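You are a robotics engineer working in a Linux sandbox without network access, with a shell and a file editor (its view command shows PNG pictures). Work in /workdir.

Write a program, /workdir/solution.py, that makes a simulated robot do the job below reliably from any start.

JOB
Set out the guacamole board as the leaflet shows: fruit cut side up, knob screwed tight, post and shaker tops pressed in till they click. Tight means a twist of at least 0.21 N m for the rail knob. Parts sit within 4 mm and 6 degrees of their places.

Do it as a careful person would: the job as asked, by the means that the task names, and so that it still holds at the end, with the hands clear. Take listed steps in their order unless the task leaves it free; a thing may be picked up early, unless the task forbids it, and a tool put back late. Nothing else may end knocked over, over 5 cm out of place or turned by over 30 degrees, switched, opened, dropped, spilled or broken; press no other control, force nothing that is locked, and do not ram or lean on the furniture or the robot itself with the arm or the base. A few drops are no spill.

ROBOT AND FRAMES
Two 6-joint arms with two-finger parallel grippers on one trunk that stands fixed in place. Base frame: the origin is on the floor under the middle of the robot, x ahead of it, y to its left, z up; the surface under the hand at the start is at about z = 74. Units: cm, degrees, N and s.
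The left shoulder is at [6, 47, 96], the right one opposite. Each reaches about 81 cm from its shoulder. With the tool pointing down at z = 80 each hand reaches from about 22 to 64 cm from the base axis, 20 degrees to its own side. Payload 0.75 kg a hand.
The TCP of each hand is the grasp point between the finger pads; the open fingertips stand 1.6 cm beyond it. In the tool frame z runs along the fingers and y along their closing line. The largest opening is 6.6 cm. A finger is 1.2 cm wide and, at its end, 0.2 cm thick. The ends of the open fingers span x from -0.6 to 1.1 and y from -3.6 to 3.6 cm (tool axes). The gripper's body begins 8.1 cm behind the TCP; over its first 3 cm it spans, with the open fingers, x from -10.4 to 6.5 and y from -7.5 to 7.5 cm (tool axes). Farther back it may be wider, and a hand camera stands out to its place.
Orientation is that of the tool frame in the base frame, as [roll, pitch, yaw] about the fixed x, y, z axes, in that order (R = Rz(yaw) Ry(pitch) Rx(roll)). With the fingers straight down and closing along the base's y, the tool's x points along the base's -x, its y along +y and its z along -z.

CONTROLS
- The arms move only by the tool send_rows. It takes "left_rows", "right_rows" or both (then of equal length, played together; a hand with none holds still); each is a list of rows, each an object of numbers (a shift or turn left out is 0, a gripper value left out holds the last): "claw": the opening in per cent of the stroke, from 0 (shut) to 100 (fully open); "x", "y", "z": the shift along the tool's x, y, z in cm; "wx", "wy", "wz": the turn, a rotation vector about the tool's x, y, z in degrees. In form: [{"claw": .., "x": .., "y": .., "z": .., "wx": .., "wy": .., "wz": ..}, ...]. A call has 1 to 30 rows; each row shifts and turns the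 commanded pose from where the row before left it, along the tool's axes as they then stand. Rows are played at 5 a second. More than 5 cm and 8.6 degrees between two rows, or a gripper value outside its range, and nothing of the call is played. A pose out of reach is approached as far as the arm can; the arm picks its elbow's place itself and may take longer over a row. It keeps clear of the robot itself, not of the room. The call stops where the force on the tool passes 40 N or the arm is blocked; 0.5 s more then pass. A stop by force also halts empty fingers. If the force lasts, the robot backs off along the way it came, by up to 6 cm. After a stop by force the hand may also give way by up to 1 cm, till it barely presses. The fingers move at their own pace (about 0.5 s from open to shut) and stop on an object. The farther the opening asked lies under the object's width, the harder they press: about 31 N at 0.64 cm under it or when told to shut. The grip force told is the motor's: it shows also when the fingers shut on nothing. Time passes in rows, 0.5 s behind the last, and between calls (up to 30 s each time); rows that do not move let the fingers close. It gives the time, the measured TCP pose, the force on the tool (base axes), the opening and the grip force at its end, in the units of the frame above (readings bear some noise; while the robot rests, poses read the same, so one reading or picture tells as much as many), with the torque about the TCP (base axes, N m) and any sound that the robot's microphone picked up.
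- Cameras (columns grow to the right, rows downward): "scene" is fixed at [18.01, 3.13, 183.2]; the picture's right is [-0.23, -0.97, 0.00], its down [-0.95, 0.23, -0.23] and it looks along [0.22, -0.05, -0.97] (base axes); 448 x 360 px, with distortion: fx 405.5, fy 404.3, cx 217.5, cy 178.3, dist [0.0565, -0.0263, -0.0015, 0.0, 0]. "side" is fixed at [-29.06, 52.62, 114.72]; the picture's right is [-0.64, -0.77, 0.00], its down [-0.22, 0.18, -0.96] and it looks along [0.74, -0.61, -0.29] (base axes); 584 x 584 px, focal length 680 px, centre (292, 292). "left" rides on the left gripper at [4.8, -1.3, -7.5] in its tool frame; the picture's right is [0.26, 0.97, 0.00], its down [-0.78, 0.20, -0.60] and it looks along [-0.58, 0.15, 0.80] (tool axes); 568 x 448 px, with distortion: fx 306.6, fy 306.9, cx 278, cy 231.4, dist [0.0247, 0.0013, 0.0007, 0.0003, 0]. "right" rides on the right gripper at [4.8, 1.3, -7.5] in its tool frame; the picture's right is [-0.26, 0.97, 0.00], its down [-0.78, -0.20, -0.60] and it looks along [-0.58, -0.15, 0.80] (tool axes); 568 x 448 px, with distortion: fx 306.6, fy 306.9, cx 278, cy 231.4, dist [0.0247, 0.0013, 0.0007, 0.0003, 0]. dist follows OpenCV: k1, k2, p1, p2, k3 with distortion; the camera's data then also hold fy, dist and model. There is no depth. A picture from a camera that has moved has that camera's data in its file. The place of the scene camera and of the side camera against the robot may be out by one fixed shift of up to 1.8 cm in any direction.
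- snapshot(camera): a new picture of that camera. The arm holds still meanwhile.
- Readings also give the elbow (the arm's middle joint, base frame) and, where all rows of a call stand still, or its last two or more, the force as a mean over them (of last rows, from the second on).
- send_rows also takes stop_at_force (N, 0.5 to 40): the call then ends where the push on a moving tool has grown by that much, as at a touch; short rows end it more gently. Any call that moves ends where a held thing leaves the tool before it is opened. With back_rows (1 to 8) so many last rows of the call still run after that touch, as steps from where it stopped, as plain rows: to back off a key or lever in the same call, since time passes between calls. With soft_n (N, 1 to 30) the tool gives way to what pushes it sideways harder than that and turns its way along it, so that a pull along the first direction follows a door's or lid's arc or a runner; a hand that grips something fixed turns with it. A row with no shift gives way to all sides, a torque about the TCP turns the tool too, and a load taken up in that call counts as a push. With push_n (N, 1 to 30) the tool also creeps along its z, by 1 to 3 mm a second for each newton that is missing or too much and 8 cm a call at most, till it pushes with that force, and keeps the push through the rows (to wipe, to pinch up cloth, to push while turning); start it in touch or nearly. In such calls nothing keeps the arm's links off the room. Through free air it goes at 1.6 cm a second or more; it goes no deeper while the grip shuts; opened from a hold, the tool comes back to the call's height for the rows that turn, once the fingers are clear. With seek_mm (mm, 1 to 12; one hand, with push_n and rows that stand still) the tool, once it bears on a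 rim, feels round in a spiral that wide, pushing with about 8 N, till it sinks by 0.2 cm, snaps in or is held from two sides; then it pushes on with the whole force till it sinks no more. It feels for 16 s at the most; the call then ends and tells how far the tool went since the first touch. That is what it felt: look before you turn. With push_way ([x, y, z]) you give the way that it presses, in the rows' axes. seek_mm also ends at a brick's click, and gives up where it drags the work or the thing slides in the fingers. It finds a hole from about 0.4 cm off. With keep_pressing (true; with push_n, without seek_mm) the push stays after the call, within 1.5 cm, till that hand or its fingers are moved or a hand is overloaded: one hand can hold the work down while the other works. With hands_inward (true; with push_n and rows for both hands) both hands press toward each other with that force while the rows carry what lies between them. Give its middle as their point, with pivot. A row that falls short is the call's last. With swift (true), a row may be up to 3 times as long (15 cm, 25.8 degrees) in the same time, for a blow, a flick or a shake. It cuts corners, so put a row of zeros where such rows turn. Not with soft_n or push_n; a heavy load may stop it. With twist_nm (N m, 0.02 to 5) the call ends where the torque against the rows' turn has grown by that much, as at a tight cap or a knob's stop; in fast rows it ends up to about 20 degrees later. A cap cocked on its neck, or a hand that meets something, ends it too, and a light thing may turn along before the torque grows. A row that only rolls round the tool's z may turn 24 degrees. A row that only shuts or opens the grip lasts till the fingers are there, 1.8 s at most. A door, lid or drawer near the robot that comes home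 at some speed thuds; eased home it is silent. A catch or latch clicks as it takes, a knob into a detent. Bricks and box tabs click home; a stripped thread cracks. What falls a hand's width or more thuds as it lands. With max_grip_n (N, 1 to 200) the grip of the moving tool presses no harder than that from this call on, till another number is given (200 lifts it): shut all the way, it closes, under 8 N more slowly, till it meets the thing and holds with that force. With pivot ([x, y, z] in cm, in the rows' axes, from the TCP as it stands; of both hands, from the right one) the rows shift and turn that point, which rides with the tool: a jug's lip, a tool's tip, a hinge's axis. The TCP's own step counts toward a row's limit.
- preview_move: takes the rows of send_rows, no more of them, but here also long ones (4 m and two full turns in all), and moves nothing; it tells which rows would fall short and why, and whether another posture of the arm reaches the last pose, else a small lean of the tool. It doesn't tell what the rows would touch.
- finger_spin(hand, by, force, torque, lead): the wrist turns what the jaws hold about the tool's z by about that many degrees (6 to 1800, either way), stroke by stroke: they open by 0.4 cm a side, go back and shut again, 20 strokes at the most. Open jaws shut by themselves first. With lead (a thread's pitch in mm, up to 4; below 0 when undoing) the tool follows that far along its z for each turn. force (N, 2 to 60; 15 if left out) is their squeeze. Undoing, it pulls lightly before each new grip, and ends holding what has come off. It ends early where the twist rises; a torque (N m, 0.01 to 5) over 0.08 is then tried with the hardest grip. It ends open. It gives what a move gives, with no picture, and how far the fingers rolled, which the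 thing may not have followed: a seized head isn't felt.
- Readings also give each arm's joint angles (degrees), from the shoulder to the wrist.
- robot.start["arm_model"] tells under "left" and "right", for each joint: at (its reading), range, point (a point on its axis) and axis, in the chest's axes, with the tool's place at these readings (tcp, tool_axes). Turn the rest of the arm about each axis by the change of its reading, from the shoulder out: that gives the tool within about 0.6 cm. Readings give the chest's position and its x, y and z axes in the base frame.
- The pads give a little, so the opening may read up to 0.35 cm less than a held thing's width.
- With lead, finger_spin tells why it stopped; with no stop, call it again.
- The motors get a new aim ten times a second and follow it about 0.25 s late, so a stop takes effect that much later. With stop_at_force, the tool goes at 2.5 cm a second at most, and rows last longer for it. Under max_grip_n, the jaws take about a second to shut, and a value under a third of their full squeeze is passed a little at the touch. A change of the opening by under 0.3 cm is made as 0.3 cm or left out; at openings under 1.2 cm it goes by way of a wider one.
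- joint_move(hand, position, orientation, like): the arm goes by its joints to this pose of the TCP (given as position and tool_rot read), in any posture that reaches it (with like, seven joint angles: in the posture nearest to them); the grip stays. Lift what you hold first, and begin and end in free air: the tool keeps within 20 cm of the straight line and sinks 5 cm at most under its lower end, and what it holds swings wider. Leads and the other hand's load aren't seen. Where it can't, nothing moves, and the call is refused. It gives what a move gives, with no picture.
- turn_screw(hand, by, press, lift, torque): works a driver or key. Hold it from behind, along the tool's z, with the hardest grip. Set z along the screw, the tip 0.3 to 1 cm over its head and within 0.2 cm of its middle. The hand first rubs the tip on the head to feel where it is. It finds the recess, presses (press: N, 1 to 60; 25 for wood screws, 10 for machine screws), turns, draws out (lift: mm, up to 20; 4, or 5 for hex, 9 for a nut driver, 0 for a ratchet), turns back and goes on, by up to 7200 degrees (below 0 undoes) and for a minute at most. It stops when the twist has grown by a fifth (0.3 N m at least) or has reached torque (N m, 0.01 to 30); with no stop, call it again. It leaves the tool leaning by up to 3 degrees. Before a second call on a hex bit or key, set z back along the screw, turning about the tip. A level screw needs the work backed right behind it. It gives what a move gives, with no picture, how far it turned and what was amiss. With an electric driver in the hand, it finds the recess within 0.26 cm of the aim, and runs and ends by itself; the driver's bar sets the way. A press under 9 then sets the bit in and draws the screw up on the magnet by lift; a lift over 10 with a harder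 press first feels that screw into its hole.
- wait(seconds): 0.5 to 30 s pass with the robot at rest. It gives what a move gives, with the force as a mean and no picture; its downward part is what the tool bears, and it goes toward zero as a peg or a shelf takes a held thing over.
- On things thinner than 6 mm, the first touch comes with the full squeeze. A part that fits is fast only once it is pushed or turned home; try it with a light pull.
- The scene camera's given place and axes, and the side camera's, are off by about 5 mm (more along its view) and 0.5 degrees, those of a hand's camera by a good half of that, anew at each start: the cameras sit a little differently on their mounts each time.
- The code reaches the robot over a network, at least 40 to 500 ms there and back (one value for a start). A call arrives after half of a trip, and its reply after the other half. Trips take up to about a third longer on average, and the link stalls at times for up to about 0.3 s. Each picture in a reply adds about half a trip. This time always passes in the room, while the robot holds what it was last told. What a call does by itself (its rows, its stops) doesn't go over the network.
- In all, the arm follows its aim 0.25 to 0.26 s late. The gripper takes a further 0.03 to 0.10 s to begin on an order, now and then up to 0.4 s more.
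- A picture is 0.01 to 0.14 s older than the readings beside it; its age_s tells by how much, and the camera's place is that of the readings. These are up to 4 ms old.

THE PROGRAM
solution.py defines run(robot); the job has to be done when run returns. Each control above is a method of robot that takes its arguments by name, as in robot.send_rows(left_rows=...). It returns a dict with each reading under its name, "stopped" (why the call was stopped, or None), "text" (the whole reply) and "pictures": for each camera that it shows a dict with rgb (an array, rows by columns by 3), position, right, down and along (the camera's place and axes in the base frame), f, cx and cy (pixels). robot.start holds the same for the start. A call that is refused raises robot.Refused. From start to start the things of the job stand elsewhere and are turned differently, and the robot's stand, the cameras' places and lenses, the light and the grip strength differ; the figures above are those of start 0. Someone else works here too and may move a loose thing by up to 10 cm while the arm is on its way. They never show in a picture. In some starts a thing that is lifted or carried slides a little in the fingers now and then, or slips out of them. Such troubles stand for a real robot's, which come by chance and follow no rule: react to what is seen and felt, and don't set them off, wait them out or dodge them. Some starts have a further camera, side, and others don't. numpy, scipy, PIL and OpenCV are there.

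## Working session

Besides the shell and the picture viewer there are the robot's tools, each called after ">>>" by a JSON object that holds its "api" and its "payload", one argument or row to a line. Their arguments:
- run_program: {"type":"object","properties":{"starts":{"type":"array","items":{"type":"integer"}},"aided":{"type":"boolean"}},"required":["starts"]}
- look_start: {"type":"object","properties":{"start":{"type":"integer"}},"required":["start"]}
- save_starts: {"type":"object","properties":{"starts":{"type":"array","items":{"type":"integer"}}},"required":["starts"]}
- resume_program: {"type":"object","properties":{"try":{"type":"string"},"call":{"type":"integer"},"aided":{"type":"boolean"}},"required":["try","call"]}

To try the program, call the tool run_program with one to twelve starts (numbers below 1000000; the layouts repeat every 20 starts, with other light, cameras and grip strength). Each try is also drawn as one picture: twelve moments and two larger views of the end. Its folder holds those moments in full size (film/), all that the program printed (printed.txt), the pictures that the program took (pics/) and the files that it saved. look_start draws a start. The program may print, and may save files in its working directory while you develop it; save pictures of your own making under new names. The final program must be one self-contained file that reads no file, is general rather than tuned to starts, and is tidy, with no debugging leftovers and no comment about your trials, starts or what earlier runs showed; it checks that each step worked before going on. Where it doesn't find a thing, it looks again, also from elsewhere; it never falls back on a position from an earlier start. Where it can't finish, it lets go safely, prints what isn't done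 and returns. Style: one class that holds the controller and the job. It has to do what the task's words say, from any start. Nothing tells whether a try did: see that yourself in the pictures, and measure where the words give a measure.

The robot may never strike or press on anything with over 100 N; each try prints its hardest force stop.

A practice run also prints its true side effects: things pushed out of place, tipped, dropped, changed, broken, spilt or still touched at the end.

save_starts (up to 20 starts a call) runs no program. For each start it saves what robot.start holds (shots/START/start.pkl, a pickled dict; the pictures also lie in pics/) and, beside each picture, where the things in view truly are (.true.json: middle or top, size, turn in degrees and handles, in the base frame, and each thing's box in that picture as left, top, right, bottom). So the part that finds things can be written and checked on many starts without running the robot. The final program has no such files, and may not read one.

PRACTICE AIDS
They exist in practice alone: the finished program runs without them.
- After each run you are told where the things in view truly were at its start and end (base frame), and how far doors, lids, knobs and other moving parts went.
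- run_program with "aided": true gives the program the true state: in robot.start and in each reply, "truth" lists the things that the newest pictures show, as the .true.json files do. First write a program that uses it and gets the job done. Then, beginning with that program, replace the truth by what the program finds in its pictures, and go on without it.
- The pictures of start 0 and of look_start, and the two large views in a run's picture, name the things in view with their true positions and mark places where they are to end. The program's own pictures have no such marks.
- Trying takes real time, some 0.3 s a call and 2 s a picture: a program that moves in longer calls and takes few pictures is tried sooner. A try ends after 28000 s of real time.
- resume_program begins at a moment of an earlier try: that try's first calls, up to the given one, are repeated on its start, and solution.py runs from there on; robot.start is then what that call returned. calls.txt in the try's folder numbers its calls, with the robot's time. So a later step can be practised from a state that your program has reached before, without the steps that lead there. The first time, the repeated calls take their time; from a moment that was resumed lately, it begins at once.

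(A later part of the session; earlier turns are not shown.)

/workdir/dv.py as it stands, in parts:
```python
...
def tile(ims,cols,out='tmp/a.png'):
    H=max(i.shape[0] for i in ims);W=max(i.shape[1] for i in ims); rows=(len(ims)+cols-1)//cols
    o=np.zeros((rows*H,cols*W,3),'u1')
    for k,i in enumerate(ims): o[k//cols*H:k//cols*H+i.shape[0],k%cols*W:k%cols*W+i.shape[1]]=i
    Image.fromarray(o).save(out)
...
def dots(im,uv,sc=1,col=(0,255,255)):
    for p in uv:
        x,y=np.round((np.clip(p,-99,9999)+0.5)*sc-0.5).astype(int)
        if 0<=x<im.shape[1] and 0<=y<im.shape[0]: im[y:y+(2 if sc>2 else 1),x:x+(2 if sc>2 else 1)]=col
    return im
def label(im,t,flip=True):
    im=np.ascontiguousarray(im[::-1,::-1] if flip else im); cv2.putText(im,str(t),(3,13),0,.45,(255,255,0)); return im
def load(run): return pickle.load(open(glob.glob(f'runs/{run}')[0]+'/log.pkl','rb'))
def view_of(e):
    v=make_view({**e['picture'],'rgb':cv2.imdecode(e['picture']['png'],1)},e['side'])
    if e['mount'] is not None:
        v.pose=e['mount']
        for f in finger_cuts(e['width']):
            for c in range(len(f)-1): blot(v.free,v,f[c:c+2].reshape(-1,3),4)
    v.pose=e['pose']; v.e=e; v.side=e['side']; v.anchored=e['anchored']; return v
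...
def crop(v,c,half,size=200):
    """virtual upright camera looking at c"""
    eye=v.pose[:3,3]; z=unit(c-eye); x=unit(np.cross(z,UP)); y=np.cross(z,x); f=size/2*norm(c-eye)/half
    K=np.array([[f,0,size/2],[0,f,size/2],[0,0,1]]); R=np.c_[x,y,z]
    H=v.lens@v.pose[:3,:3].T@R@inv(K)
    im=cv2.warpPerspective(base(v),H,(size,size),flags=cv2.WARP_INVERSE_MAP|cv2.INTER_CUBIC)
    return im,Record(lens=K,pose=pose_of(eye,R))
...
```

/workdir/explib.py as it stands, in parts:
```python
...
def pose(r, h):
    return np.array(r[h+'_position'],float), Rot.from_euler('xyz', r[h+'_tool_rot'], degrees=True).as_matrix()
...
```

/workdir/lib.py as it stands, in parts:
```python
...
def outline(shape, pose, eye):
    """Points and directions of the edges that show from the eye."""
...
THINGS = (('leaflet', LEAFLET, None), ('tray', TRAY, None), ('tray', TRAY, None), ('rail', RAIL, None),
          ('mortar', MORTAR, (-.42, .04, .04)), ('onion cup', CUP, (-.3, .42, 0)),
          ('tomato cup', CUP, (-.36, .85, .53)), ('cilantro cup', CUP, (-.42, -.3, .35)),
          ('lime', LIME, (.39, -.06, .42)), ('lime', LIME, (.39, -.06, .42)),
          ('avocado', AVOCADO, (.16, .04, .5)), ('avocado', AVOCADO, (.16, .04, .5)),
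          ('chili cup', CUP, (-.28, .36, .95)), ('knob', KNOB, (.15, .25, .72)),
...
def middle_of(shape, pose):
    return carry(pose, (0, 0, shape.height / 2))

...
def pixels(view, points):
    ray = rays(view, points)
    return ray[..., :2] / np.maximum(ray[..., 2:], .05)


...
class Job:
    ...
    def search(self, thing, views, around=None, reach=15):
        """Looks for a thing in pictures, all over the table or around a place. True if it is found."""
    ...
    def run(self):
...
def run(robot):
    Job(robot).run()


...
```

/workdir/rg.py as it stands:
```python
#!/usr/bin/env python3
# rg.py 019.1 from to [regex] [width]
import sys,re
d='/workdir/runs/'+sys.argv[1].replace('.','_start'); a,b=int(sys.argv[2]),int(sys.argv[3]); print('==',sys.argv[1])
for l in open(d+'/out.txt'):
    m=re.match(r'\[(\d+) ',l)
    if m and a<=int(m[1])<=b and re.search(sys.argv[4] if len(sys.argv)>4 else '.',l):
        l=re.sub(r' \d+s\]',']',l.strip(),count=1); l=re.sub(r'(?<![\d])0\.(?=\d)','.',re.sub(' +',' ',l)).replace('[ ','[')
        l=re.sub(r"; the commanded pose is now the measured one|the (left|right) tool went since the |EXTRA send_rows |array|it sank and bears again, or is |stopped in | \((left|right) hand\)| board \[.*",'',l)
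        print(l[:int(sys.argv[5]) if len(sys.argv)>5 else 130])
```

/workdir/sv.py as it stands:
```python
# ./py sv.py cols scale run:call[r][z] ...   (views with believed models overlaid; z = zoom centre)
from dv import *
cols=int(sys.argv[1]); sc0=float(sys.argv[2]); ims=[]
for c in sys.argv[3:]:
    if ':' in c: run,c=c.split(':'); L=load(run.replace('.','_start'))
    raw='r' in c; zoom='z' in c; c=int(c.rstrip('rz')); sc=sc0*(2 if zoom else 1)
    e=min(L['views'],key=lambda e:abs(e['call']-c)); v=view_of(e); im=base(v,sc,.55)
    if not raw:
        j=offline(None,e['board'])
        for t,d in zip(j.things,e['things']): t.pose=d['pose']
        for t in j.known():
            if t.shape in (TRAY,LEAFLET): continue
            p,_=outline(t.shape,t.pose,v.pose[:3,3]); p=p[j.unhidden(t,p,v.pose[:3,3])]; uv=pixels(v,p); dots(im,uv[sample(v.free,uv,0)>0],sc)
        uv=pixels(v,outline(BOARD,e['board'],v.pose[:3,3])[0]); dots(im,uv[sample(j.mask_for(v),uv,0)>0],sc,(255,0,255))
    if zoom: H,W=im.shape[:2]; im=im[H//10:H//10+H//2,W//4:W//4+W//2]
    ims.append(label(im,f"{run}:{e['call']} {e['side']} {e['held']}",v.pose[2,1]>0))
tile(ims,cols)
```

>>> {"api": "run_program", "payload": {
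  "starts": [120,121,124,128,130,135,137,138],
  "aided": true
}}

```text
start 120: the program ran to its end; ended at 770 s after 453 calls; force stops 0; side effects: none; picture: runs/021_start120/film.png
truly, at the start (base frame, cm): guacamole board middle [49.4, -8.3, 75.2], turned -92.0 degrees; cup rail middle [30.2, -8.5, 74.6], turned -90.0 degrees; onion cup middle [54.7, -35.2, 77.1], turned -90.0 degrees; tomato cup middle [45.8, 17.9, 77.1], turned -90.0 degrees; cilantro cup middle [38.2, 18.0, 77.1], turned -90.0 degrees; chili cup middle [57.0, -44.7, 77.1], turned -139.0 degrees; stone mortar middle [56.2, 31.0, 77.3], turned -145.0 degrees; stone pestle middle [47.2, -47.2, 78.0], turned -90.0 degrees; halved avocado middle [39.1, 27.9, 75.9], turned 90.0 degrees; halved lime middle [37.8, -33.3, 75.8], turned 3.0 degrees; halved avocado middle [31.7, 28.0, 75.9], turned 90.0 degrees; halved lime middle [33.8, -44.6, 75.8], turned -90.0 degrees; salt pot middle [48.6, -33.4, 76.6], turned 65.0 degrees; pepper pot middle [49.3, -40.2, 76.6], turned 6.0 degrees; rail post middle [62.0, 14.9, 76.9], turned 73.0 degrees; rail knob middle [29.6, 19.8, 76.3], turned -124.0 degrees
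truly, at the end (base frame, cm): guacamole board middle [49.4, -8.3, 75.2], turned -92.0 degrees; cup rail middle [30.2, -8.5, 74.6], turned -90.0 degrees; onion cup middle [54.7, -35.2, 77.1], turned -90.0 degrees; tomato cup middle [45.8, 17.9, 77.1], turned -90.0 degrees; cilantro cup middle [38.3, 18.0, 77.1], turned -90.0 degrees; chili cup middle [84.7, -36.3, 76.2], turned -163.0 degrees; stone mortar middle [56.2, 31.0, 77.3], turned -145.0 degrees; stone pestle middle [55.6, -38.6, 75.7], turned 57.0 degrees; halved avocado middle [39.1, 27.9, 75.9], turned 90.0 degrees; halved lime middle [40.5, -22.9, 76.7], turned -28.0 degrees; halved avocado middle [30.9, 24.9, 75.9], turned -108.0 degrees; halved lime middle [33.8, -44.6, 75.8], turned -90.0 degrees; salt pot middle [48.6, -33.4, 76.6], turned 65.0 degrees; pepper pot middle [46.6, -23.1, 77.4], turned 44.0 degrees; rail post middle [62.0, 14.9, 76.9], turned 73.0 degrees; rail knob middle [34.8, 17.8, 76.0], turned -6.0 degrees

start 121: the program ran to its end; ended at 782 s after 438 calls; force stops 0; side effects: none; picture: runs/021_start121/film.png
truly, at the start (base frame, cm): guacamole board middle [42.9, -4.0, 75.2], turned -86.0 degrees; cup rail middle [24.6, -5.0, 74.6], turned -90.0 degrees; onion cup middle [49.7, -30.2, 77.1], turned -90.0 degrees; tomato cup middle [42.7, 23.5, 77.1], turned -96.0 degrees; cilantro cup middle [34.6, 25.4, 77.1], turned -91.0 degrees; chili cup middle [62.0, -31.3, 76.6], turned -15.0 degrees; stone mortar middle [47.5, 39.2, 77.4], turned 116.0 degrees; stone pestle middle [42.2, -42.2, 78.0], turned -90.0 degrees; halved avocado middle [35.6, 35.3, 75.9], turned 89.0 degrees; halved lime middle [28.8, -30.8, 75.8], turned -90.0 degrees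; halved avocado middle [28.2, 35.5, 75.9], turned 89.0 degrees; halved lime middle [28.5, -43.7, 75.8], turned 78.0 degrees; salt pot middle [42.4, -29.4, 76.6], turned -90.0 degrees; pepper pot middle [42.4, -35.8, 76.6], turned -90.0 degrees; rail post middle [51.3, 28.3, 77.4], turned 131.0 degrees; rail knob middle [26.4, 24.4, 76.3], turned 114.0 degrees
truly, at the end (base frame, cm): guacamole board middle [42.9, -4.0, 75.2], turned -86.0 degrees; cup rail middle [24.6, -5.0, 74.6], turned -90.0 degrees; onion cup middle [49.6, 9.3, 78.9], turned 55.0 degrees; tomato cup middle [42.7, 23.5, 77.1], turned -96.0 degrees; cilantro cup middle [34.6, 25.3, 77.1], turned -92.0 degrees; chili cup middle [62.0, -31.3, 76.6], turned -15.0 degrees; stone mortar middle [47.5, 39.2, 77.4], turned 116.0 degrees; stone pestle middle [49.2, -33.8, 75.7], turned 86.0 degrees; halved avocado middle [34.0, 6.6, 76.7], turned 94.0 degrees; halved lime middle [28.8, -30.8, 75.8], turned -90.0 degrees; halved avocado middle [28.2, 35.5, 75.9], turned 89.0 degrees; halved lime middle [35.1, -13.2, 76.8], turned -80.0 degrees; salt pot middle [41.4, -14.2, 77.4], turned 30.0 degrees; pepper pot middle [42.4, -35.8, 76.6], turned -90.0 degrees; rail post middle [51.3, 28.3, 77.4], turned 131.0 degrees; rail knob middle [50.1, 4.2, 78.2], turned 126.0 degrees
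Trying again: the arm was stopped on its way.
Trying again: the knob is not seen where it was.
Trying again: the fingers missed the knob.
Trying again: the lime stands otherwise than planned.

start 124: the program ran to its end; ended at 882 s after 510 calls; force stops 0; side effects: none; picture: runs/021_start124/film.png
truly, at the start (base frame, cm): guacamole board middle [48.6, -7.7, 75.2], turned -86.0 degrees; cup rail middle [29.7, -1.1, 74.6], turned -87.0 degrees; onion cup middle [64.4, -32.5, 76.6], turned -155.0 degrees; tomato cup middle [46.9, 21.4, 77.1], turned -87.0 degrees; cilantro cup middle [41.1, 18.8, 77.1], turned -93.0 degrees; chili cup middle [53.9, -42.8, 77.1], turned -115.0 degrees; stone mortar middle [59.5, 35.8, 77.1], turned 8.0 degrees; stone pestle middle [46.3, -46.2, 78.0], turned -88.0 degrees; halved avocado middle [39.6, 31.0, 75.9], turned 93.0 degrees; halved lime middle [32.6, -35.2, 75.8], turned -88.0 degrees; halved avocado middle [32.2, 30.6, 75.9], turned 93.0 degrees; halved lime middle [32.8, -44.0, 75.8], turned -88.0 degrees; salt pot middle [46.1, -33.4, 76.6], turned -88.0 degrees; pepper pot middle [46.3, -39.8, 76.6], turned -88.0 degrees; rail post middle [56.0, 19.9, 77.4], turned -49.0 degrees; rail knob middle [32.1, 20.6, 76.3], turned -87.0 degrees
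truly, at the end (base frame, cm): guacamole board middle [48.7, -7.7, 75.2], turned -86.0 degrees; cup rail middle [29.7, -1.1, 74.6], turned -87.0 degrees; onion cup middle [97.9, -62.6, 76.2], turned -33.0 degrees; tomato cup middle [46.9, 21.4, 77.1], turned -87.0 degrees; cilantro cup middle [41.2, 18.8, 77.1], turned -95.0 degrees; chili cup middle [53.9, -42.8, 77.1], turned -115.0 degrees; stone mortar middle [59.5, 35.8, 77.1], turned 8.0 degrees; stone pestle middle [46.3, -46.2, 78.0], turned -88.0 degrees; halved avocado middle [39.6, 31.0, 75.9], turned 93.0 degrees; halved lime middle [32.6, -35.3, 75.8], turned -88.0 degrees; halved avocado middle [39.8, 3.1, 76.7], turned 94.0 degrees; halved lime middle [32.8, -44.0, 75.8], turned -88.0 degrees; salt pot middle [46.1, -33.4, 76.6], turned -88.0 degrees; pepper pot middle [46.3, -39.8, 76.6], turned -88.0 degrees; rail post middle [56.0, 19.9, 77.4], turned -49.0 degrees; rail knob middle [55.8, 0.4, 78.2], turned 12.0 degrees
Trying again: the shaker top has turned too far in the fingers.
Trying again: the shaker top has turned too far in the fingers.
Trying again: the knob has turned too far in the fingers.
Trying again: the knob has turned too far in the fingers.
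Trying again: the knob has turned too far in the fingers.
Trying again: the knob has turned too far in the fingers.
Trying again: the knob is not seen where it was.
Trying again: the knob has turned too far in the fingers.

start 128: the program ran to its end; ended at 908 s after 521 calls; force stops 0; side effects: none; picture: runs/021_start128/film.png
truly, at the start (base frame, cm): guacamole board middle [48.8, -8.8, 75.2], turned -88.0 degrees; cup rail middle [30.6, -8.1, 74.6], turned -89.0 degrees; onion cup middle [53.2, -34.4, 77.1], turned -88.0 degrees; tomato cup middle [47.6, 19.0, 77.1], turned -106.0 degrees; cilantro cup middle [39.3, 16.8, 77.1], turned -91.0 degrees; chili cup middle [53.5, -42.2, 77.1], turned -88.0 degrees; stone mortar middle [53.3, 29.0, 77.4], turned 11.0 degrees; stone pestle middle [46.2, -46.7, 78.0], turned -88.0 degrees; halved avocado middle [40.4, 26.7, 75.9], turned 89.0 degrees; halved lime middle [32.4, -35.9, 75.8], turned -88.0 degrees; halved avocado middle [33.0, 26.9, 75.9], turned 89.0 degrees; halved lime middle [32.7, -44.7, 75.8], turned -88.0 degrees; salt pot middle [47.4, -32.9, 76.6], turned 32.0 degrees; pepper pot middle [46.2, -40.3, 76.6], turned -88.0 degrees; rail post middle [62.7, 17.3, 76.9], turned 129.0 degrees; rail knob middle [32.5, 15.6, 76.3], turned -169.0 degrees
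truly, at the end (base frame, cm): guacamole board middle [48.8, -8.8, 75.2], turned -88.0 degrees; cup rail middle [30.6, -8.1, 74.6], turned -89.0 degrees; onion cup middle [53.3, -34.4, 77.1], turned -88.0 degrees; tomato cup middle [47.6, 19.0, 77.1], turned -106.0 degrees; cilantro cup middle [39.3, 16.7, 77.1], turned -92.0 degrees; chili cup middle [59.9, -22.4, 78.9], turned -180.0 degrees; stone mortar middle [53.3, 29.0, 77.4], turned 11.0 degrees; stone pestle middle [46.2, -46.7, 78.0], turned -88.0 degrees; halved avocado middle [47.7, 2.5, 76.7], turned 94.0 degrees; halved lime middle [32.4, -35.9, 75.8], turned -88.0 degrees; halved avocado middle [33.0, 26.9, 75.9], turned 89.0 degrees; halved lime middle [32.7, -44.7, 75.8], turned -88.0 degrees; salt pot middle [46.9, -18.8, 77.4], turned -25.0 degrees; pepper pot middle [46.2, -40.3, 76.6], turned -88.0 degrees; rail post middle [62.7, 17.3, 76.9], turned 129.0 degrees; rail knob middle [56.7, -0.7, 78.2], turned 164.0 degrees
Trying again: the shaker top has turned too far in the fingers.
Trying again: the knob is not seen where it was.
Trying again: the knob is not seen where it was.
Trying again: the knob is not seen where it was.
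CRASH ply = getattr(self.robot, control)(**arguments)
  File "solution.py", line 1844, in f
    if _tm.time() - _LOG.t0 > _LOG.cap or _LOG.calls > _LOG.most: raise TimeoutError('dev cap')
                                                                  ^^^^^^^^^^^^^^^^^^^^^^^^^^^^^
TimeoutError: dev cap

start 130: the program ran to its end; ended at 926 s after 521 calls; force stops 0; side effects: none; picture: runs/021_start130/film.png
truly, at the start (base frame, cm): guacamole board middle [48.1, -11.9, 75.2], turned -85.0 degrees; cup rail middle [29.2, -14.8, 74.6], turned -88.0 degrees; onion cup middle [61.9, -40.4, 76.6], turned 53.0 degrees; tomato cup middle [47.6, 15.5, 77.1], turned -94.0 degrees; cilantro cup middle [40.0, 16.1, 77.1], turned -94.0 degrees; chili cup middle [70.7, -45.6, 76.6], turned -142.0 degrees; stone mortar middle [52.5, 24.8, 77.4], turned -94.0 degrees; stone pestle middle [47.2, -52.2, 78.0], turned -90.0 degrees; halved avocado middle [41.6, 26.0, 75.9], turned 86.0 degrees; halved lime middle [33.4, -43.2, 75.8], turned -179.0 degrees; halved avocado middle [32.9, 26.1, 75.9], turned -9.0 degrees; halved lime middle [33.8, -49.6, 75.8], turned -90.0 degrees; salt pot middle [48.2, -40.1, 76.6], turned -36.0 degrees; pepper pot middle [52.2, -46.6, 76.6], turned 66.0 degrees; rail post middle [56.3, 12.9, 77.4], turned 8.0 degrees; rail knob middle [34.5, 14.9, 76.3], turned 179.0 degrees
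truly, at the end (base frame, cm): guacamole board middle [48.1, -11.9, 75.2], turned -85.0 degrees; cup rail middle [29.2, -14.8, 74.6], turned -88.0 degrees; onion cup middle [55.3, 1.0, 78.9], turned -37.0 degrees; tomato cup middle [47.6, 15.5, 77.1], turned -94.0 degrees; cilantro cup middle [40.0, 16.1, 77.1], turned -94.0 degrees; chili cup middle [70.7, -45.6, 76.6], turned -142.0 degrees; stone mortar middle [52.5, 24.8, 77.4], turned -94.0 degrees; stone pestle middle [47.2, -52.2, 78.0], turned -90.0 degrees; halved avocado middle [41.6, 26.0, 75.9], turned 86.0 degrees; halved lime middle [33.4, -43.2, 75.8], turned -179.0 degrees; halved avocado middle [32.9, 26.1, 75.9], turned -9.0 degrees; halved lime middle [33.8, -49.6, 75.8], turned -90.0 degrees; salt pot middle [48.2, -40.1, 76.6], turned -36.0 degrees; pepper pot middle [52.2, -46.6, 76.6], turned 66.0 degrees; rail post middle [56.3, 12.9, 77.4], turned 8.0 degrees; rail knob middle [34.7, 13.4, 76.7], turned 146.0 degrees
Trying again: the knob is not seen where it was.
Trying again: the knob is not seen where it was.
Trying again: the knob is not seen where it was.
Trying again: the onion cup slipped out of the fingers.
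Trying again: the onion cup slipped out of the fingers.
CRASH ply = getattr(self.robot, control)(**arguments)
  File "solution.py", line 1844, in f
    if _tm.time() - _LOG.t0 > _LOG.cap or _LOG.calls > _LOG.most: raise TimeoutError('dev cap')
                                                                  ^^^^^^^^^^^^^^^^^^^^^^^^^^^^^
TimeoutError: dev cap

start 135: the program ran to its end; ended at 1047 s after 521 calls; force stops 10, the hardest at 56 N; side effects: none; picture: runs/021_start135/film.png
truly, at the start (base frame, cm): guacamole board middle [49.8, -8.0, 75.2], turned -88.0 degrees; cup rail middle [31.6, -9.8, 74.6], turned -85.0 degrees; onion cup middle [56.5, -36.2, 77.1], turned 174.0 degrees; tomato cup middle [46.7, 19.6, 77.1], turned -89.0 degrees; cilantro cup middle [39.1, 19.5, 77.1], turned -89.0 degrees; chili cup middle [66.0, -43.6, 76.6], turned -29.0 degrees; stone mortar middle [54.0, 31.0, 77.4], turned -154.0 degrees; stone pestle middle [45.3, -43.1, 78.0], turned -41.0 degrees; halved avocado middle [39.9, 29.1, 75.9], turned -60.0 degrees; halved lime middle [33.8, -35.8, 75.8], turned -90.0 degrees; halved avocado middle [30.6, 27.0, 75.9], turned -96.0 degrees; halved lime middle [31.5, -47.2, 75.8], turned -104.0 degrees; salt pot middle [47.4, -34.4, 76.6], turned -90.0 degrees; pepper pot middle [39.9, -42.1, 76.6], turned -94.0 degrees; rail post middle [62.7, 15.4, 76.9], turned 4.0 degrees; rail knob middle [33.9, 16.6, 76.3], turned 17.0 degrees
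truly, at the end (base frame, cm): guacamole board middle [49.8, -8.0, 75.2], turned -88.0 degrees; cup rail middle [31.6, -9.8, 74.6], turned -85.0 degrees; onion cup middle [56.5, -36.2, 77.1], turned 174.0 degrees; tomato cup middle [46.7, 19.6, 77.1], turned -89.0 degrees; cilantro cup middle [39.1, 19.5, 77.1], turned -89.0 degrees; chili cup middle [66.0, -43.6, 76.6], turned -29.0 degrees; stone mortar middle [54.0, 31.0, 77.4], turned -154.0 degrees; stone pestle middle [46.0, -40.8, 75.7], turned -25.0 degrees; halved avocado middle [39.8, 31.9, 75.9], turned 79.0 degrees; halved lime middle [42.1, -23.1, 76.7], turned -105.0 degrees; halved avocado middle [30.6, 27.0, 75.9], turned -96.0 degrees; halved lime middle [31.5, -47.2, 75.8], turned -105.0 degrees; salt pot middle [47.9, -18.1, 77.4], turned 30.0 degrees; pepper pot middle [39.9, -42.1, 76.6], turned -94.0 degrees; rail post middle [62.7, 15.4, 76.9], turned 4.0 degrees; rail knob middle [57.6, -0.3, 78.2], turned 80.0 degrees
Trying again: the lime is not seen where it was.
Trying again: the pestle is not seen where it was.
Trying again: the arm was stopped on its way.
Trying again: the arm was stopped on its way.
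CRASH ply = getattr(self.robot, control)(**arguments)
  File "solution.py", line 1844, in f
    if _tm.time() - _LOG.t0 > _LOG.cap or _LOG.calls > _LOG.most: raise TimeoutError('dev cap')
                                                                  ^^^^^^^^^^^^^^^^^^^^^^^^^^^^^
TimeoutError: dev cap

start 137: the program ran to its end; ended at 893 s after 505 calls; force stops 0; side effects: none; picture: runs/021_start137/film.png
truly, at the start (base frame, cm): guacamole board middle [44.7, -8.6, 75.2], turned -89.0 degrees; cup rail middle [27.5, -14.1, 74.6], turned -89.0 degrees; onion cup middle [63.3, -34.8, 76.6], turned 106.0 degrees; tomato cup middle [43.3, 18.0, 77.1], turned -86.0 degrees; cilantro cup middle [35.7, 17.5, 77.1], turned -86.0 degrees; chili cup middle [49.7, -43.0, 77.1], turned -90.0 degrees; stone mortar middle [46.8, 27.9, 77.4], turned -86.0 degrees; stone pestle middle [42.2, -47.2, 78.0], turned -90.0 degrees; halved avocado middle [35.8, 27.5, 75.9], turned 94.0 degrees; halved lime middle [27.9, -37.1, 75.8], turned -75.0 degrees; halved avocado middle [28.4, 26.9, 75.9], turned 94.0 degrees; halved lime middle [28.8, -44.6, 75.8], turned -90.0 degrees; salt pot middle [41.0, -34.0, 76.6], turned 24.0 degrees; pepper pot middle [42.3, -39.3, 76.6], turned -179.0 degrees; rail post middle [49.4, 14.9, 77.4], turned -166.0 degrees; rail knob middle [30.0, 15.6, 76.3], turned -8.0 degrees
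truly, at the end (base frame, cm): guacamole board middle [44.7, -8.6, 75.2], turned -89.0 degrees; cup rail middle [27.5, -14.1, 74.6], turned -89.0 degrees; onion cup middle [52.3, 4.1, 78.9], turned 105.0 degrees; tomato cup middle [43.3, 18.0, 77.1], turned -86.0 degrees; cilantro cup middle [35.7, 17.4, 77.1], turned -86.0 degrees; chili cup middle [49.8, -42.9, 77.1], turned -90.0 degrees; stone mortar middle [46.8, 27.9, 77.4], turned -86.0 degrees; stone pestle middle [46.3, -15.0, 78.8], turned -83.0 degrees; halved avocado middle [43.8, 2.8, 76.7], turned 91.0 degrees; halved lime middle [28.0, -37.1, 75.8], turned -75.0 degrees; halved avocado middle [28.4, 26.9, 75.9], turned 94.0 degrees; halved lime middle [36.4, -17.7, 76.7], turned -86.0 degrees; salt pot middle [41.0, -34.0, 76.6], turned 24.0 degrees; pepper pot middle [42.7, -23.7, 77.4], turned 173.0 degrees; rail post middle [49.4, 14.8, 77.4], turned -166.0 degrees; rail knob middle [52.2, -0.9, 78.2], turned -170.0 degrees
Trying again: the fingers missed the pestle.
Trying again: the fingers missed the pestle.
Trying again: the pestle is not seen where it was.

start 138: the program ran to its end; ended at 645 s after 391 calls; force stops 0; side effects: none; picture: runs/021_start138/film.png
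truly, at the start (base frame, cm): guacamole board middle [50.1, -9.5, 75.2], turned -87.0 degrees; cup rail middle [32.8, -10.9, 74.6], turned -88.0 degrees; onion cup middle [67.4, -41.1, 76.6], turned 119.0 degrees; tomato cup middle [47.6, 19.5, 77.1], turned -94.0 degrees; cilantro cup middle [40.0, 20.1, 77.1], turned -94.0 degrees; chili cup middle [56.9, -32.7, 77.1], turned -69.0 degrees; stone mortar middle [52.5, 28.8, 77.4], turned -94.0 degrees; stone pestle middle [47.2, -47.2, 78.0], turned -90.0 degrees; halved avocado middle [41.6, 30.0, 75.9], turned 86.0 degrees; halved lime middle [33.8, -35.8, 75.8], turned -90.0 degrees; halved avocado middle [34.2, 30.5, 75.9], turned 86.0 degrees; halved lime middle [33.8, -44.6, 75.8], turned -90.0 degrees; salt pot middle [47.4, -34.4, 76.6], turned -90.0 degrees; pepper pot middle [47.4, -40.8, 76.6], turned -90.0 degrees; rail post middle [56.9, 16.5, 77.4], turned -32.0 degrees; rail knob middle [30.5, 18.0, 76.3], turned -128.0 degrees
truly, at the end (base frame, cm): guacamole board middle [50.1, -9.5, 75.2], turned -87.0 degrees; cup rail middle [32.8, -10.9, 74.6], turned -88.0 degrees; onion cup middle [67.4, -41.1, 76.6], turned 119.0 degrees; tomato cup middle [47.6, 19.5, 77.1], turned -94.0 degrees; cilantro cup middle [40.1, 20.1, 77.1], turned -94.0 degrees; chili cup middle [58.4, -22.0, 78.9], turned 151.0 degrees; stone mortar middle [52.5, 28.8, 77.4], turned -94.0 degrees; stone pestle middle [51.9, -15.9, 78.8], turned -166.0 degrees; halved avocado middle [41.6, 29.9, 75.9], turned 86.0 degrees; halved lime middle [34.2, -35.6, 75.8], turned -89.0 degrees; halved avocado middle [48.8, 1.7, 76.7], turned 94.0 degrees; halved lime middle [42.5, -24.9, 76.7], turned -64.0 degrees; salt pot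 middle [47.9, -34.0, 76.6], turned -89.0 degrees; pepper pot middle [48.6, -24.7, 77.4], turned 15.0 degrees; rail post middle [57.0, 16.5, 77.4], turned -32.0 degrees; rail knob middle [57.7, -1.7, 78.2], turned -49.0 degrees
```

```bash
cd /workdir && cat > dr.py <<'EOF'
import sys,glob,re
for d in sorted(glob.glob('runs/'+sys.argv[1])):
    cur=None; print('==',d[-3:])
    for l in open(d+'/out.txt'):
        m=re.match(r'\[(\d+) ',l)
        if not m: continue
        if 'CHECKPOINT' in l or ' real ' in l:
            if cur: print(' ',cur)
            n=l.split('CHECKPOINT')[-1].strip(); cur=None if 'drop' in n else f'{n}@{m[1]}:'
        elif cur:
            if 'TRUTH' in l: tilt=re.search(r'tilt (\d+)',l)[1]
            if 'believed' in l: cur+=f" [{m[1]} t{tilt if 'top' not in cur else ''}/{float(l.split()[-1]):.0f}]"
            if 'search' in l: x=re.search(r'\(([\d.-]+),',l); cur+=' s'+(x[1].lstrip('0') if x else '-')
            if 'MOUTH' in l: cur+=' M'+'/'.join(re.findall(r'0(\.\d+)',l))
            if ' LEG' in l: cur+=' F' if 'True' in l else ' L'
            if 'plan' in l and '1000' in l: cur+=' NONE'
            if 'TROUBLE' in l: cur+=' !'+re.search('seen|missed|turned|slipped|stopped|otherwise|go in|$',l)[0]
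            if 'DONE' in l: cur+=' '+l.split()[-1]
EOF
python dr.py '021*'
```

```text
== 120
  shaker top@51: s.77 [59 t/0] F True s.66
  lime@109: s.84 [117 t0/0] F True
  chili cup@150: s.17 s.23 s.23 False
  avocado@234: s.22 s.42 [271 t180/91] NONE s.25 s.36 s.34 False
  knob@359: s.54 [368 t90/90] NONE [372 t90/91] NONE False
  pepper pot@397: s.79 [405 t0/0] F True
  pestle@441: s.65 [449 t95/99] NONE [453 t95/98] NONE False
== 121
  shaker top@51: s.78 [59 t/0] F True
  salt pot@95: s.62 M.08/.55 [111 t90/89] F True
  knob@145: s.5 [152 t97/97] F !stopped [159 t/97] F !seen s.5 [175 t/90] L !missed [189 t/91] L s.44 [220 t/105] L [234 t/89] F True
  pestle@271: s.67 [279 t95/96] NONE [283 t95/96] NONE False
  lime@305: s.85 [313 t25/18] F !otherwise [322 t25/24] F True
  onion cup@354: s.53 M.11/.65 [370 t90/89] F True
  avocado@412: s.84 [420 t0/0] F True
== 124
  avocado@51: s.86 [59 t0/0] F True
  shaker top@92: s.74 [101 t/0] F !turned [124 t/0] F !turned [149 t/4] F True
  knob@191: s.52 [199 t180/0] F !turned [239 t180/0] F !turned s.51 [279 t180/0] F !turned s.42 [320 t180/0] F !turned [358 t180/0] F !seen [367 t180/0] F !turned [391 t180/0] F True
  onion cup@440: s- s.2 s.25 False
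== 128
  salt pot@50: s.66 M.14/.69 [66 t90/91] L M.09/.69 [90 t90/89] F True
  chili cup@131: s.75 M.24/.68 [148 t90/90] L M.28/.7 [169 t91/92] F True
  avocado@205: s.84 [213 t0/0] F True
  shaker top@247: s.66 [255 t/0] F [279 t/13] F !turned [311 t/13] F True
  knob@367: s.63 [377 t180/0] F !seen [387 t180/0] F !seen [395 t180/0] F s.35 s.3 s.43 [485 t180/81] L !seen s.32
== 130
  knob@49: s.43 [58 t154/0] F !seen s.41 s.32 s.41 [134 t154/0] F !seen s.34 s.48 [179 t154/86] NONE s.34 s.34 s.44 [251 t154/0] F !seen s.28 s.44 [296 t154/86] NONE s.35 s.48 [337 t154/86] NONE [341 t154/86] NONE False
  onion cup@357: s.46 M.27/.2 [373 t90/91] F !slipped s.74 [390 t0/0] F !slipped s.39 s.48 M.7/.29 [444 t90/92] F [471 t0/0] F [487 t0/0] F [502 t0/0] F [517 t0/0] F
== 135
  avocado@51: s.24 s.42 [88 t0/99] NONE s.55 [104 t0/89] NONE s.29 s.39 s.35 False
  knob@199: s.55 [209 t70/71] F True
  shaker top@241: s.7 [249 t/0] F True
  lime@275: [275 t0/0] F !seen s.87 [290 t0/0] F True
  salt pot@325: s.6 M.56/.09 [341 t90/89] F True
  pestle@376: s.35 s.42 [413 t95/91] F !seen s.31 s.41 s.45 [488 t95/81] L !stopped s.47 [503 t/80] L !stopped s.29
== 137
  pepper pot@50: s.7 M.27/.56 [67 t90/89] F True
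  knob@99: s.36 s.46 [140 t153/157] L [156 t90/90] F True
  lime@188: s.8 [196 t32/18] F True
  pestle@232: s.56 [240 t95/74] F !missed [252 t95/74] F !missed [265 t94/78] F !seen s.72 [282 t95/96] F True
  avocado@317: s.82 [325 t0/0] F True
  shaker top@361: s.76 [369 t/0] F True
  onion cup@402: s.78 [410 t180/0] F [436 t180/0] F [450 t180/0] F [465 t180/0] F [480 t180/0] F [494 t180/0] F True
== 138
  shaker top@49: s.82 [57 t/0] F True
  pestle@93: s.72 [101 t95/96] F True
  knob@153: s.58 [162 t85/86] F True
  avocado@199: s.87 [207 t0/0] F True
  lime@252: [252 t0/17] F True
  pepper pot@287: s.67 M.47/.19 [304 t90/91] F [324 t25/25] F True
  chili cup@354: s.73 M.27/.66 [370 t107/105] F True
```

```bash
cd /workdir && ./rg.py 021.130 455 490 'SET|TRUTH|stage|square|refind' 130; ./rg.py 021.135 486 521 'LEG|STOP|travel|TROUBLE|pick|refind|TRUTH|believed' 150 | head -40; ./rg.py 021.121 150 162 'LEG|STOP|travel|TROUBLE|pick|refind|EXTRA' 190
```

```text
== 021.130
[459] stage 2.70 [-.16 -.16 2.54 -.86 -.49 -.32]
[460] stage 1.50 [-.05 -.13 1.28 -1.02 -.33 -.57]
[461] stage .25 [.06 .02 .47 -.94 -.27 -.7 ]
[462] square .00 [.09 .08 .35 -.74 -.22 -.31]
[462] TRUTH onion cup [8.15 12.63 3.05] foot -.05 yaw 54.00 tilt 12
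[466] refind onion cup [.68 .58 .77 .75] [.49 -.34 -.42 .69 .35 -.08] like .34
[466] SET onion cup True True [.55 -.21 -.17 0. -0. -.4 ]
[466] TRUTH onion cup [8.25 12.62 2.55] foot -.05 yaw 48.00 tilt 0
[471] refind onion cup [.75 .71 .75 .71] [-.1 .01 .24 0. 0. -.92] like .46
[471] TRUTH onion cup [8.25 12.62 2.55] foot -.05 yaw 48.00 tilt 0
[473] refind onion cup [.71 .65 .71 .65] [-.04 .05 .03 0. 0. .9 ] like .44
[476] refind onion cup [.76 .72 .76 .72] [.02 -.03 -.04 0. 0. 3.46] like .50
[479] square .00 [.46 -.15 .17 -.05 -.69 3.59]
[479] TRUTH onion cup [8.26 12.61 2.65] foot .05 yaw 48.00 tilt 0
[483] refind onion cup [.73 .71 .76 .7 ] [.1 -.02 -.13 .03 1.08 .25] like .38
[483] SET onion cup True True [.58 -.25 0. -0. -0. 3.87]
[483] TRUTH onion cup [8.36 12.61 2.55] foot -.05 yaw 48.00 tilt 0
[487] refind onion cup [.81 .75 .8 .76] [-.02 -0. .05 0. 0. -.55] like .45
[487] TRUTH onion cup [8.36 12.61 2.55] foot -.05 yaw 48.00 tilt 0
[489] refind onion cup [.7 .67 .7 .67] [-.05 .05 .04 0. 0. 1.63] like .42
== 021.135
[486] travel left [12. 22. 98.] clear 82.84 rows 0 10 0 leeway 33.84
[488] TRUTH stone pestle [-4.69 -32.68 -.65] foot -2.85 yaw 63.00 tilt 95
[488] believed [-25.88 -7.8 -.73] -173.90 80.91
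[488] LEG pestle right False lean -80.00 [.35 .2 ]
[488] travel right [20.01 -17.36 81.42] clear 77.05 rows 0 7 0 leeway 8.13
[489] STOPPED None
[490] TROUBLE the arm was stopped on its way
[491] travel right [24.98 -23.08 84.91] clear 79.68 rows 0 16 0 leeway 7.87
[493] travel right [15.99 -17.74 85.77] clear 80.26 rows 0 16 0 leeway 1.79
[495] refind pestle [.24 .17 .24 .21] [.03 -.12 -.03 0. -.05 -4.83] like .27
[495] travel right [14.58 -19.63 94.09] clear 76.97 rows 0 3 0 leeway 3.08
[497] travel right [25.59 -5.59 94.09] clear 78.19 rows 0 15 0 leeway 23.49
[499] travel right [31.54 -25.18 94.09] clear 78.40 rows 0 29 0 leeway 27.71
[501] travel right [12. -22. 98.] clear 78.30 rows 0 13 0 leeway 34.07
[503] TRUTH stone pestle [-4.69 -32.68 -.65] foot -2.85 yaw 63.00 tilt 95
[503] believed [-25.42 7.63 -1.06] 173.96 79.77
[503] LEG pestle right False lean -80.00 [.43 .2 ]
[503] travel right [20.02 -.58 81.19] clear 80.13 rows 0 9 0 leeway 10.21
[504] STOPPED None
[505] TROUBLE the arm was stopped on its way
[506] travel right [24.99 -6.74 84.65] clear 80.12 rows 0 18 0 leeway 7.26
[508] travel right [16.11 .55 85.51] clear 80.15 rows 0 18 0 leeway .69
[510] refind pestle [.16 .11 .14 .08] [-.1 .63 .21 .01 -.02 4.47] like .33
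[510] travel right [14.16 -.44 94.09] clear 76.96 rows 0 3 0 leeway 1.57
[512] travel right [28.2 -11.45 94.09] clear 78.23 rows 0 15 0 leeway 36.14
[514] travel right [17.09 6.41 94.09] clear 78.27 rows 0 21 0 leeway 13.09
[516] travel right [12. -22. 98.] clear 77.02 rows 0 12 0 leeway 17.13
[518] travel right [37.93 -18.32 90.35] clear 79.20 rows 0 8 0 leeway 36.18
[520] travel right [46.15 -26.1 88.35] clear 81.25 rows 0 7 0 leeway 43.60
== 021.121
[152] LEG knob left True lean -60.00 [3.85 3.54]
[152] travel left [25.78 24.14 81.51] clear 81.89 rows 0 19 1 leeway 2.73
[153] {'left hand out of reach, approached as far as the arm can': "row 15 (row 15: the arm would meet the robot's body; short by 1.3 cm and 6.0 degrees)"} ([.0, .04, -.01], [-.7, -.4, 2.2])
[153] STOPPED None
[154] TROUBLE the arm was stopped on its way
[155] travel left [27.25 29.38 84.77] clear 81.66 rows 0 4 0 leeway 12.23
[157] travel left [31.72 21.86 84.77] clear 82.87 rows 0 12 0 leeway 12.56
[159] refind knob [.63 .58 .63 .58] [.12 .05 -0. -.01 .01 -.08] like .52
[159] LEG knob left True lean 65.00 [4.24 4.55]
[159] travel left [26.11 24.57 81.18] clear 82.85 rows 0 33 1 leeway 15.11
[162] refind knob [.29 .3 .3 .35] [.2 .3 .67 3.43 -1.87 .61] like .48
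[162] TROUBLE the knob is not seen where it was
```

```bash
cd /workdir && cat > cv.py <<'EOF'
# ./py cv.py cols half name@run:call,call ...  crops round the believed thing
from dv import *
ims=[]
for a in sys.argv[3:]:
    name,r=a.split('@'); run,cs=r.split(':'); L=load(run.replace('.','_start'))
    for c in cs.split(','):
        i=min(range(len(L['views'])),key=lambda i:abs(L['views'][i]['call']-int(c))); e=L['views'][i]; v=view_of(e)
        tr=[t for t in e['truth'] or [] if name in t['name']]; eye=v.pose[:3,3]; aim=eye+v.pose[:3,2]*(76-eye[2])/v.pose[2,2]
        for f in L['views'][i:]:
            P=[t for t in f['things'] if name in t['name']]
            if all(t['pose'] is not None for t in P): break
        P=[t for t in P if t['pose'] is not None]; t=min(P,key=lambda t:norm(t['pose'][:3,3]-aim)); sh={n:s for n,s,_ in THINGS}[t['name']]
        c=np.array(min(tr,key=lambda t:norm(t['centre']-aim))['centre']) if tr else middle_of(sh,t['pose'])
        im,w=crop(v,c,float(sys.argv[2]),220); dots(im,pixels(w,outline(sh,t['pose'],eye)[0])); ims.append(label(im,f"{run}:{e['call']}",False))
tile(ims,int(sys.argv[1]))
EOF
./py cv.py 6 7 pestle@021.135:378,380,382,384 pestle@021.137:234,236,238,242 pestle@021.120:443,449 pestle@021.121:273,279 avocado@021.120:236,238,271 avocado@021.135:53,55,57 knob@021.120:361,368 onion@021.130:359,361,365,375
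```

```text
(no output)
```

View /workdir/tmp/a.png

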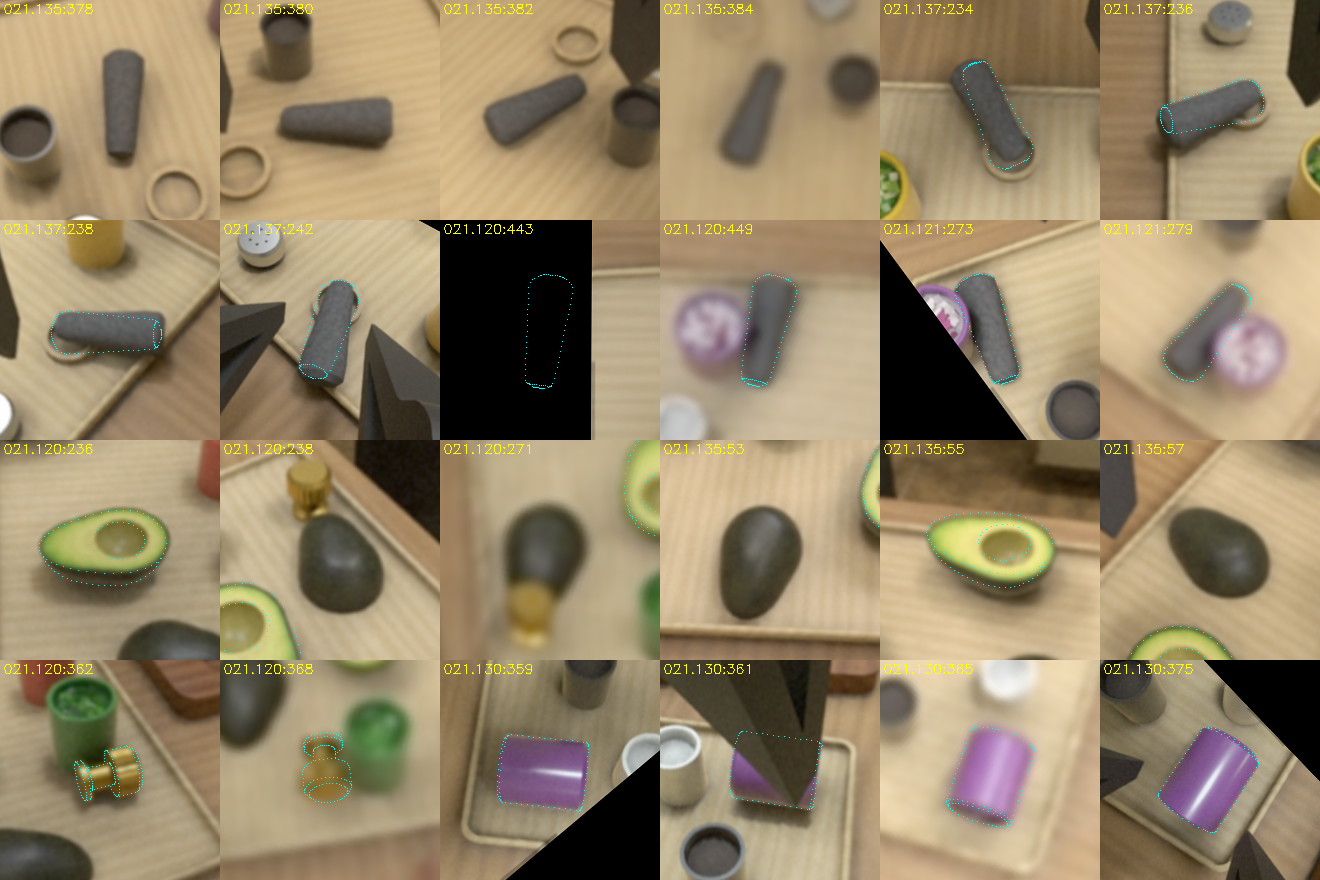

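```bash
cd /workdir && grep -n -i -E 'STOPPED [^N]' runs/021_start135/out.txt | cut -c1-160 | head -12; ./rg.py 021.135 262 276 . 150 | head -24; ./py sv.py 3 .8 021.135:378 380 382 021.130:359 361 363
```

```text
144:[97 217s]    EXTRA send_rows {'stopped in row 16 (right hand)': 'the force on the tool passed its limit at 48 N (the readings are from after the stop); the 
145:[97 217s] STOPPED stopped in row 16 (right hand): the force on the tool passed its limit at 48 N (the readings are from after the stop); the commanded pose 
147:[99 220s]    EXTRA send_rows {'stopped in row 5 (right hand)': 'the force on the tool passed its limit at 40 N (the readings are from after the stop); the c
148:[99 220s] STOPPED stopped in row 5 (right hand): the force on the tool passed its limit at 40 N (the readings are from after the stop); the commanded pose i
150:[101 223s]    EXTRA send_rows {'stopped in row 6 (right hand)': 'the force on the tool passed its limit at 48 N (the readings are from after the stop); the 
151:[101 223s] STOPPED stopped in row 6 (right hand): the force on the tool passed its limit at 48 N (the readings are from after the stop); the commanded pose 
158:[105 241s]    EXTRA send_rows {'stopped in row 30 (right hand)': 'the force on the tool passed its limit at 40 N (the readings are from after the stop); the
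159:[105 241s] STOPPED stopped in row 30 (right hand): the force on the tool passed its limit at 40 N (the readings are from after the stop); the commanded pose
161:[107 244s]    EXTRA send_rows {'stopped in row 4 (right hand)': 'the force on the tool passed its limit at 52 N (the readings are from after the stop); the 
162:[107 244s] STOPPED stopped in row 4 (right hand): the force on the tool passed its limit at 52 N (the readings are from after the stop); the commanded pose 
164:[109 246s]    EXTRA send_rows {'stopped in row 4 (right hand)': 'the force on the tool passed its limit at 40 N (the readings are from after the stop); the 
165:[109 246s] STOPPED stopped in row 4 (right hand): the force on the tool passed its limit at 40 N (the readings are from after the stop); the commanded pose 
== 021.135
[262] settle [.01 -.06] 2.46
[263] entered [-.15 -.1 -.09 -.5 2. -.06]
[264] down [-.04 -.07 -.12 -.34 1.74 .03]
[265] grip .75 .75 [-.01 -.02 .02 .26 -.07 -.2 ]
[265] innov [-.02 .03 -.03 .11 -.26 .01]
[265] view right True q .96 seen .14 sup 98.51 False
[265] seen [-.03 -.09 -.13 -.69 1.46 .21]
[268] innov [-.03 -.01 0. -.03 -.09 -.07]
[268] view right True q .96 seen .20 sup 140.50 False
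[268] refind shaker top [.65 .52 .65 .52] [.02 .02 .04 .73 -1.44 .13] like .30
[268] SET shaker top True True [-.01 -.07 -.1 -0. 0. .34]
[268] DONE shaker top True
[268] travel right [12. -22. 98.] clear 81.30 rows 0 12 0 leeway 18.42
[270] glance board .81 [.04 .08 0. 0. 0. .08]
[270] glance []
[271] CHECKPOINT drop lime
[271] plan lime 5.06 2
[271] travel right [34.94 -35.55 81.95] clear 80.13 rows 0 8 0 leeway 24.27
[273] innov [-.01 -.03 0. -0. .01 .05]
[273] view right True q .88 seen .22 sup 151.42 False
[273] refind lime [.01 -.02 .03 -0. ] [-.38 1.59 .49 0. 0. .41] like .18
[273] EXP TROUBLE the lime is not seen where it was
[275] CHECKPOINT lime
```

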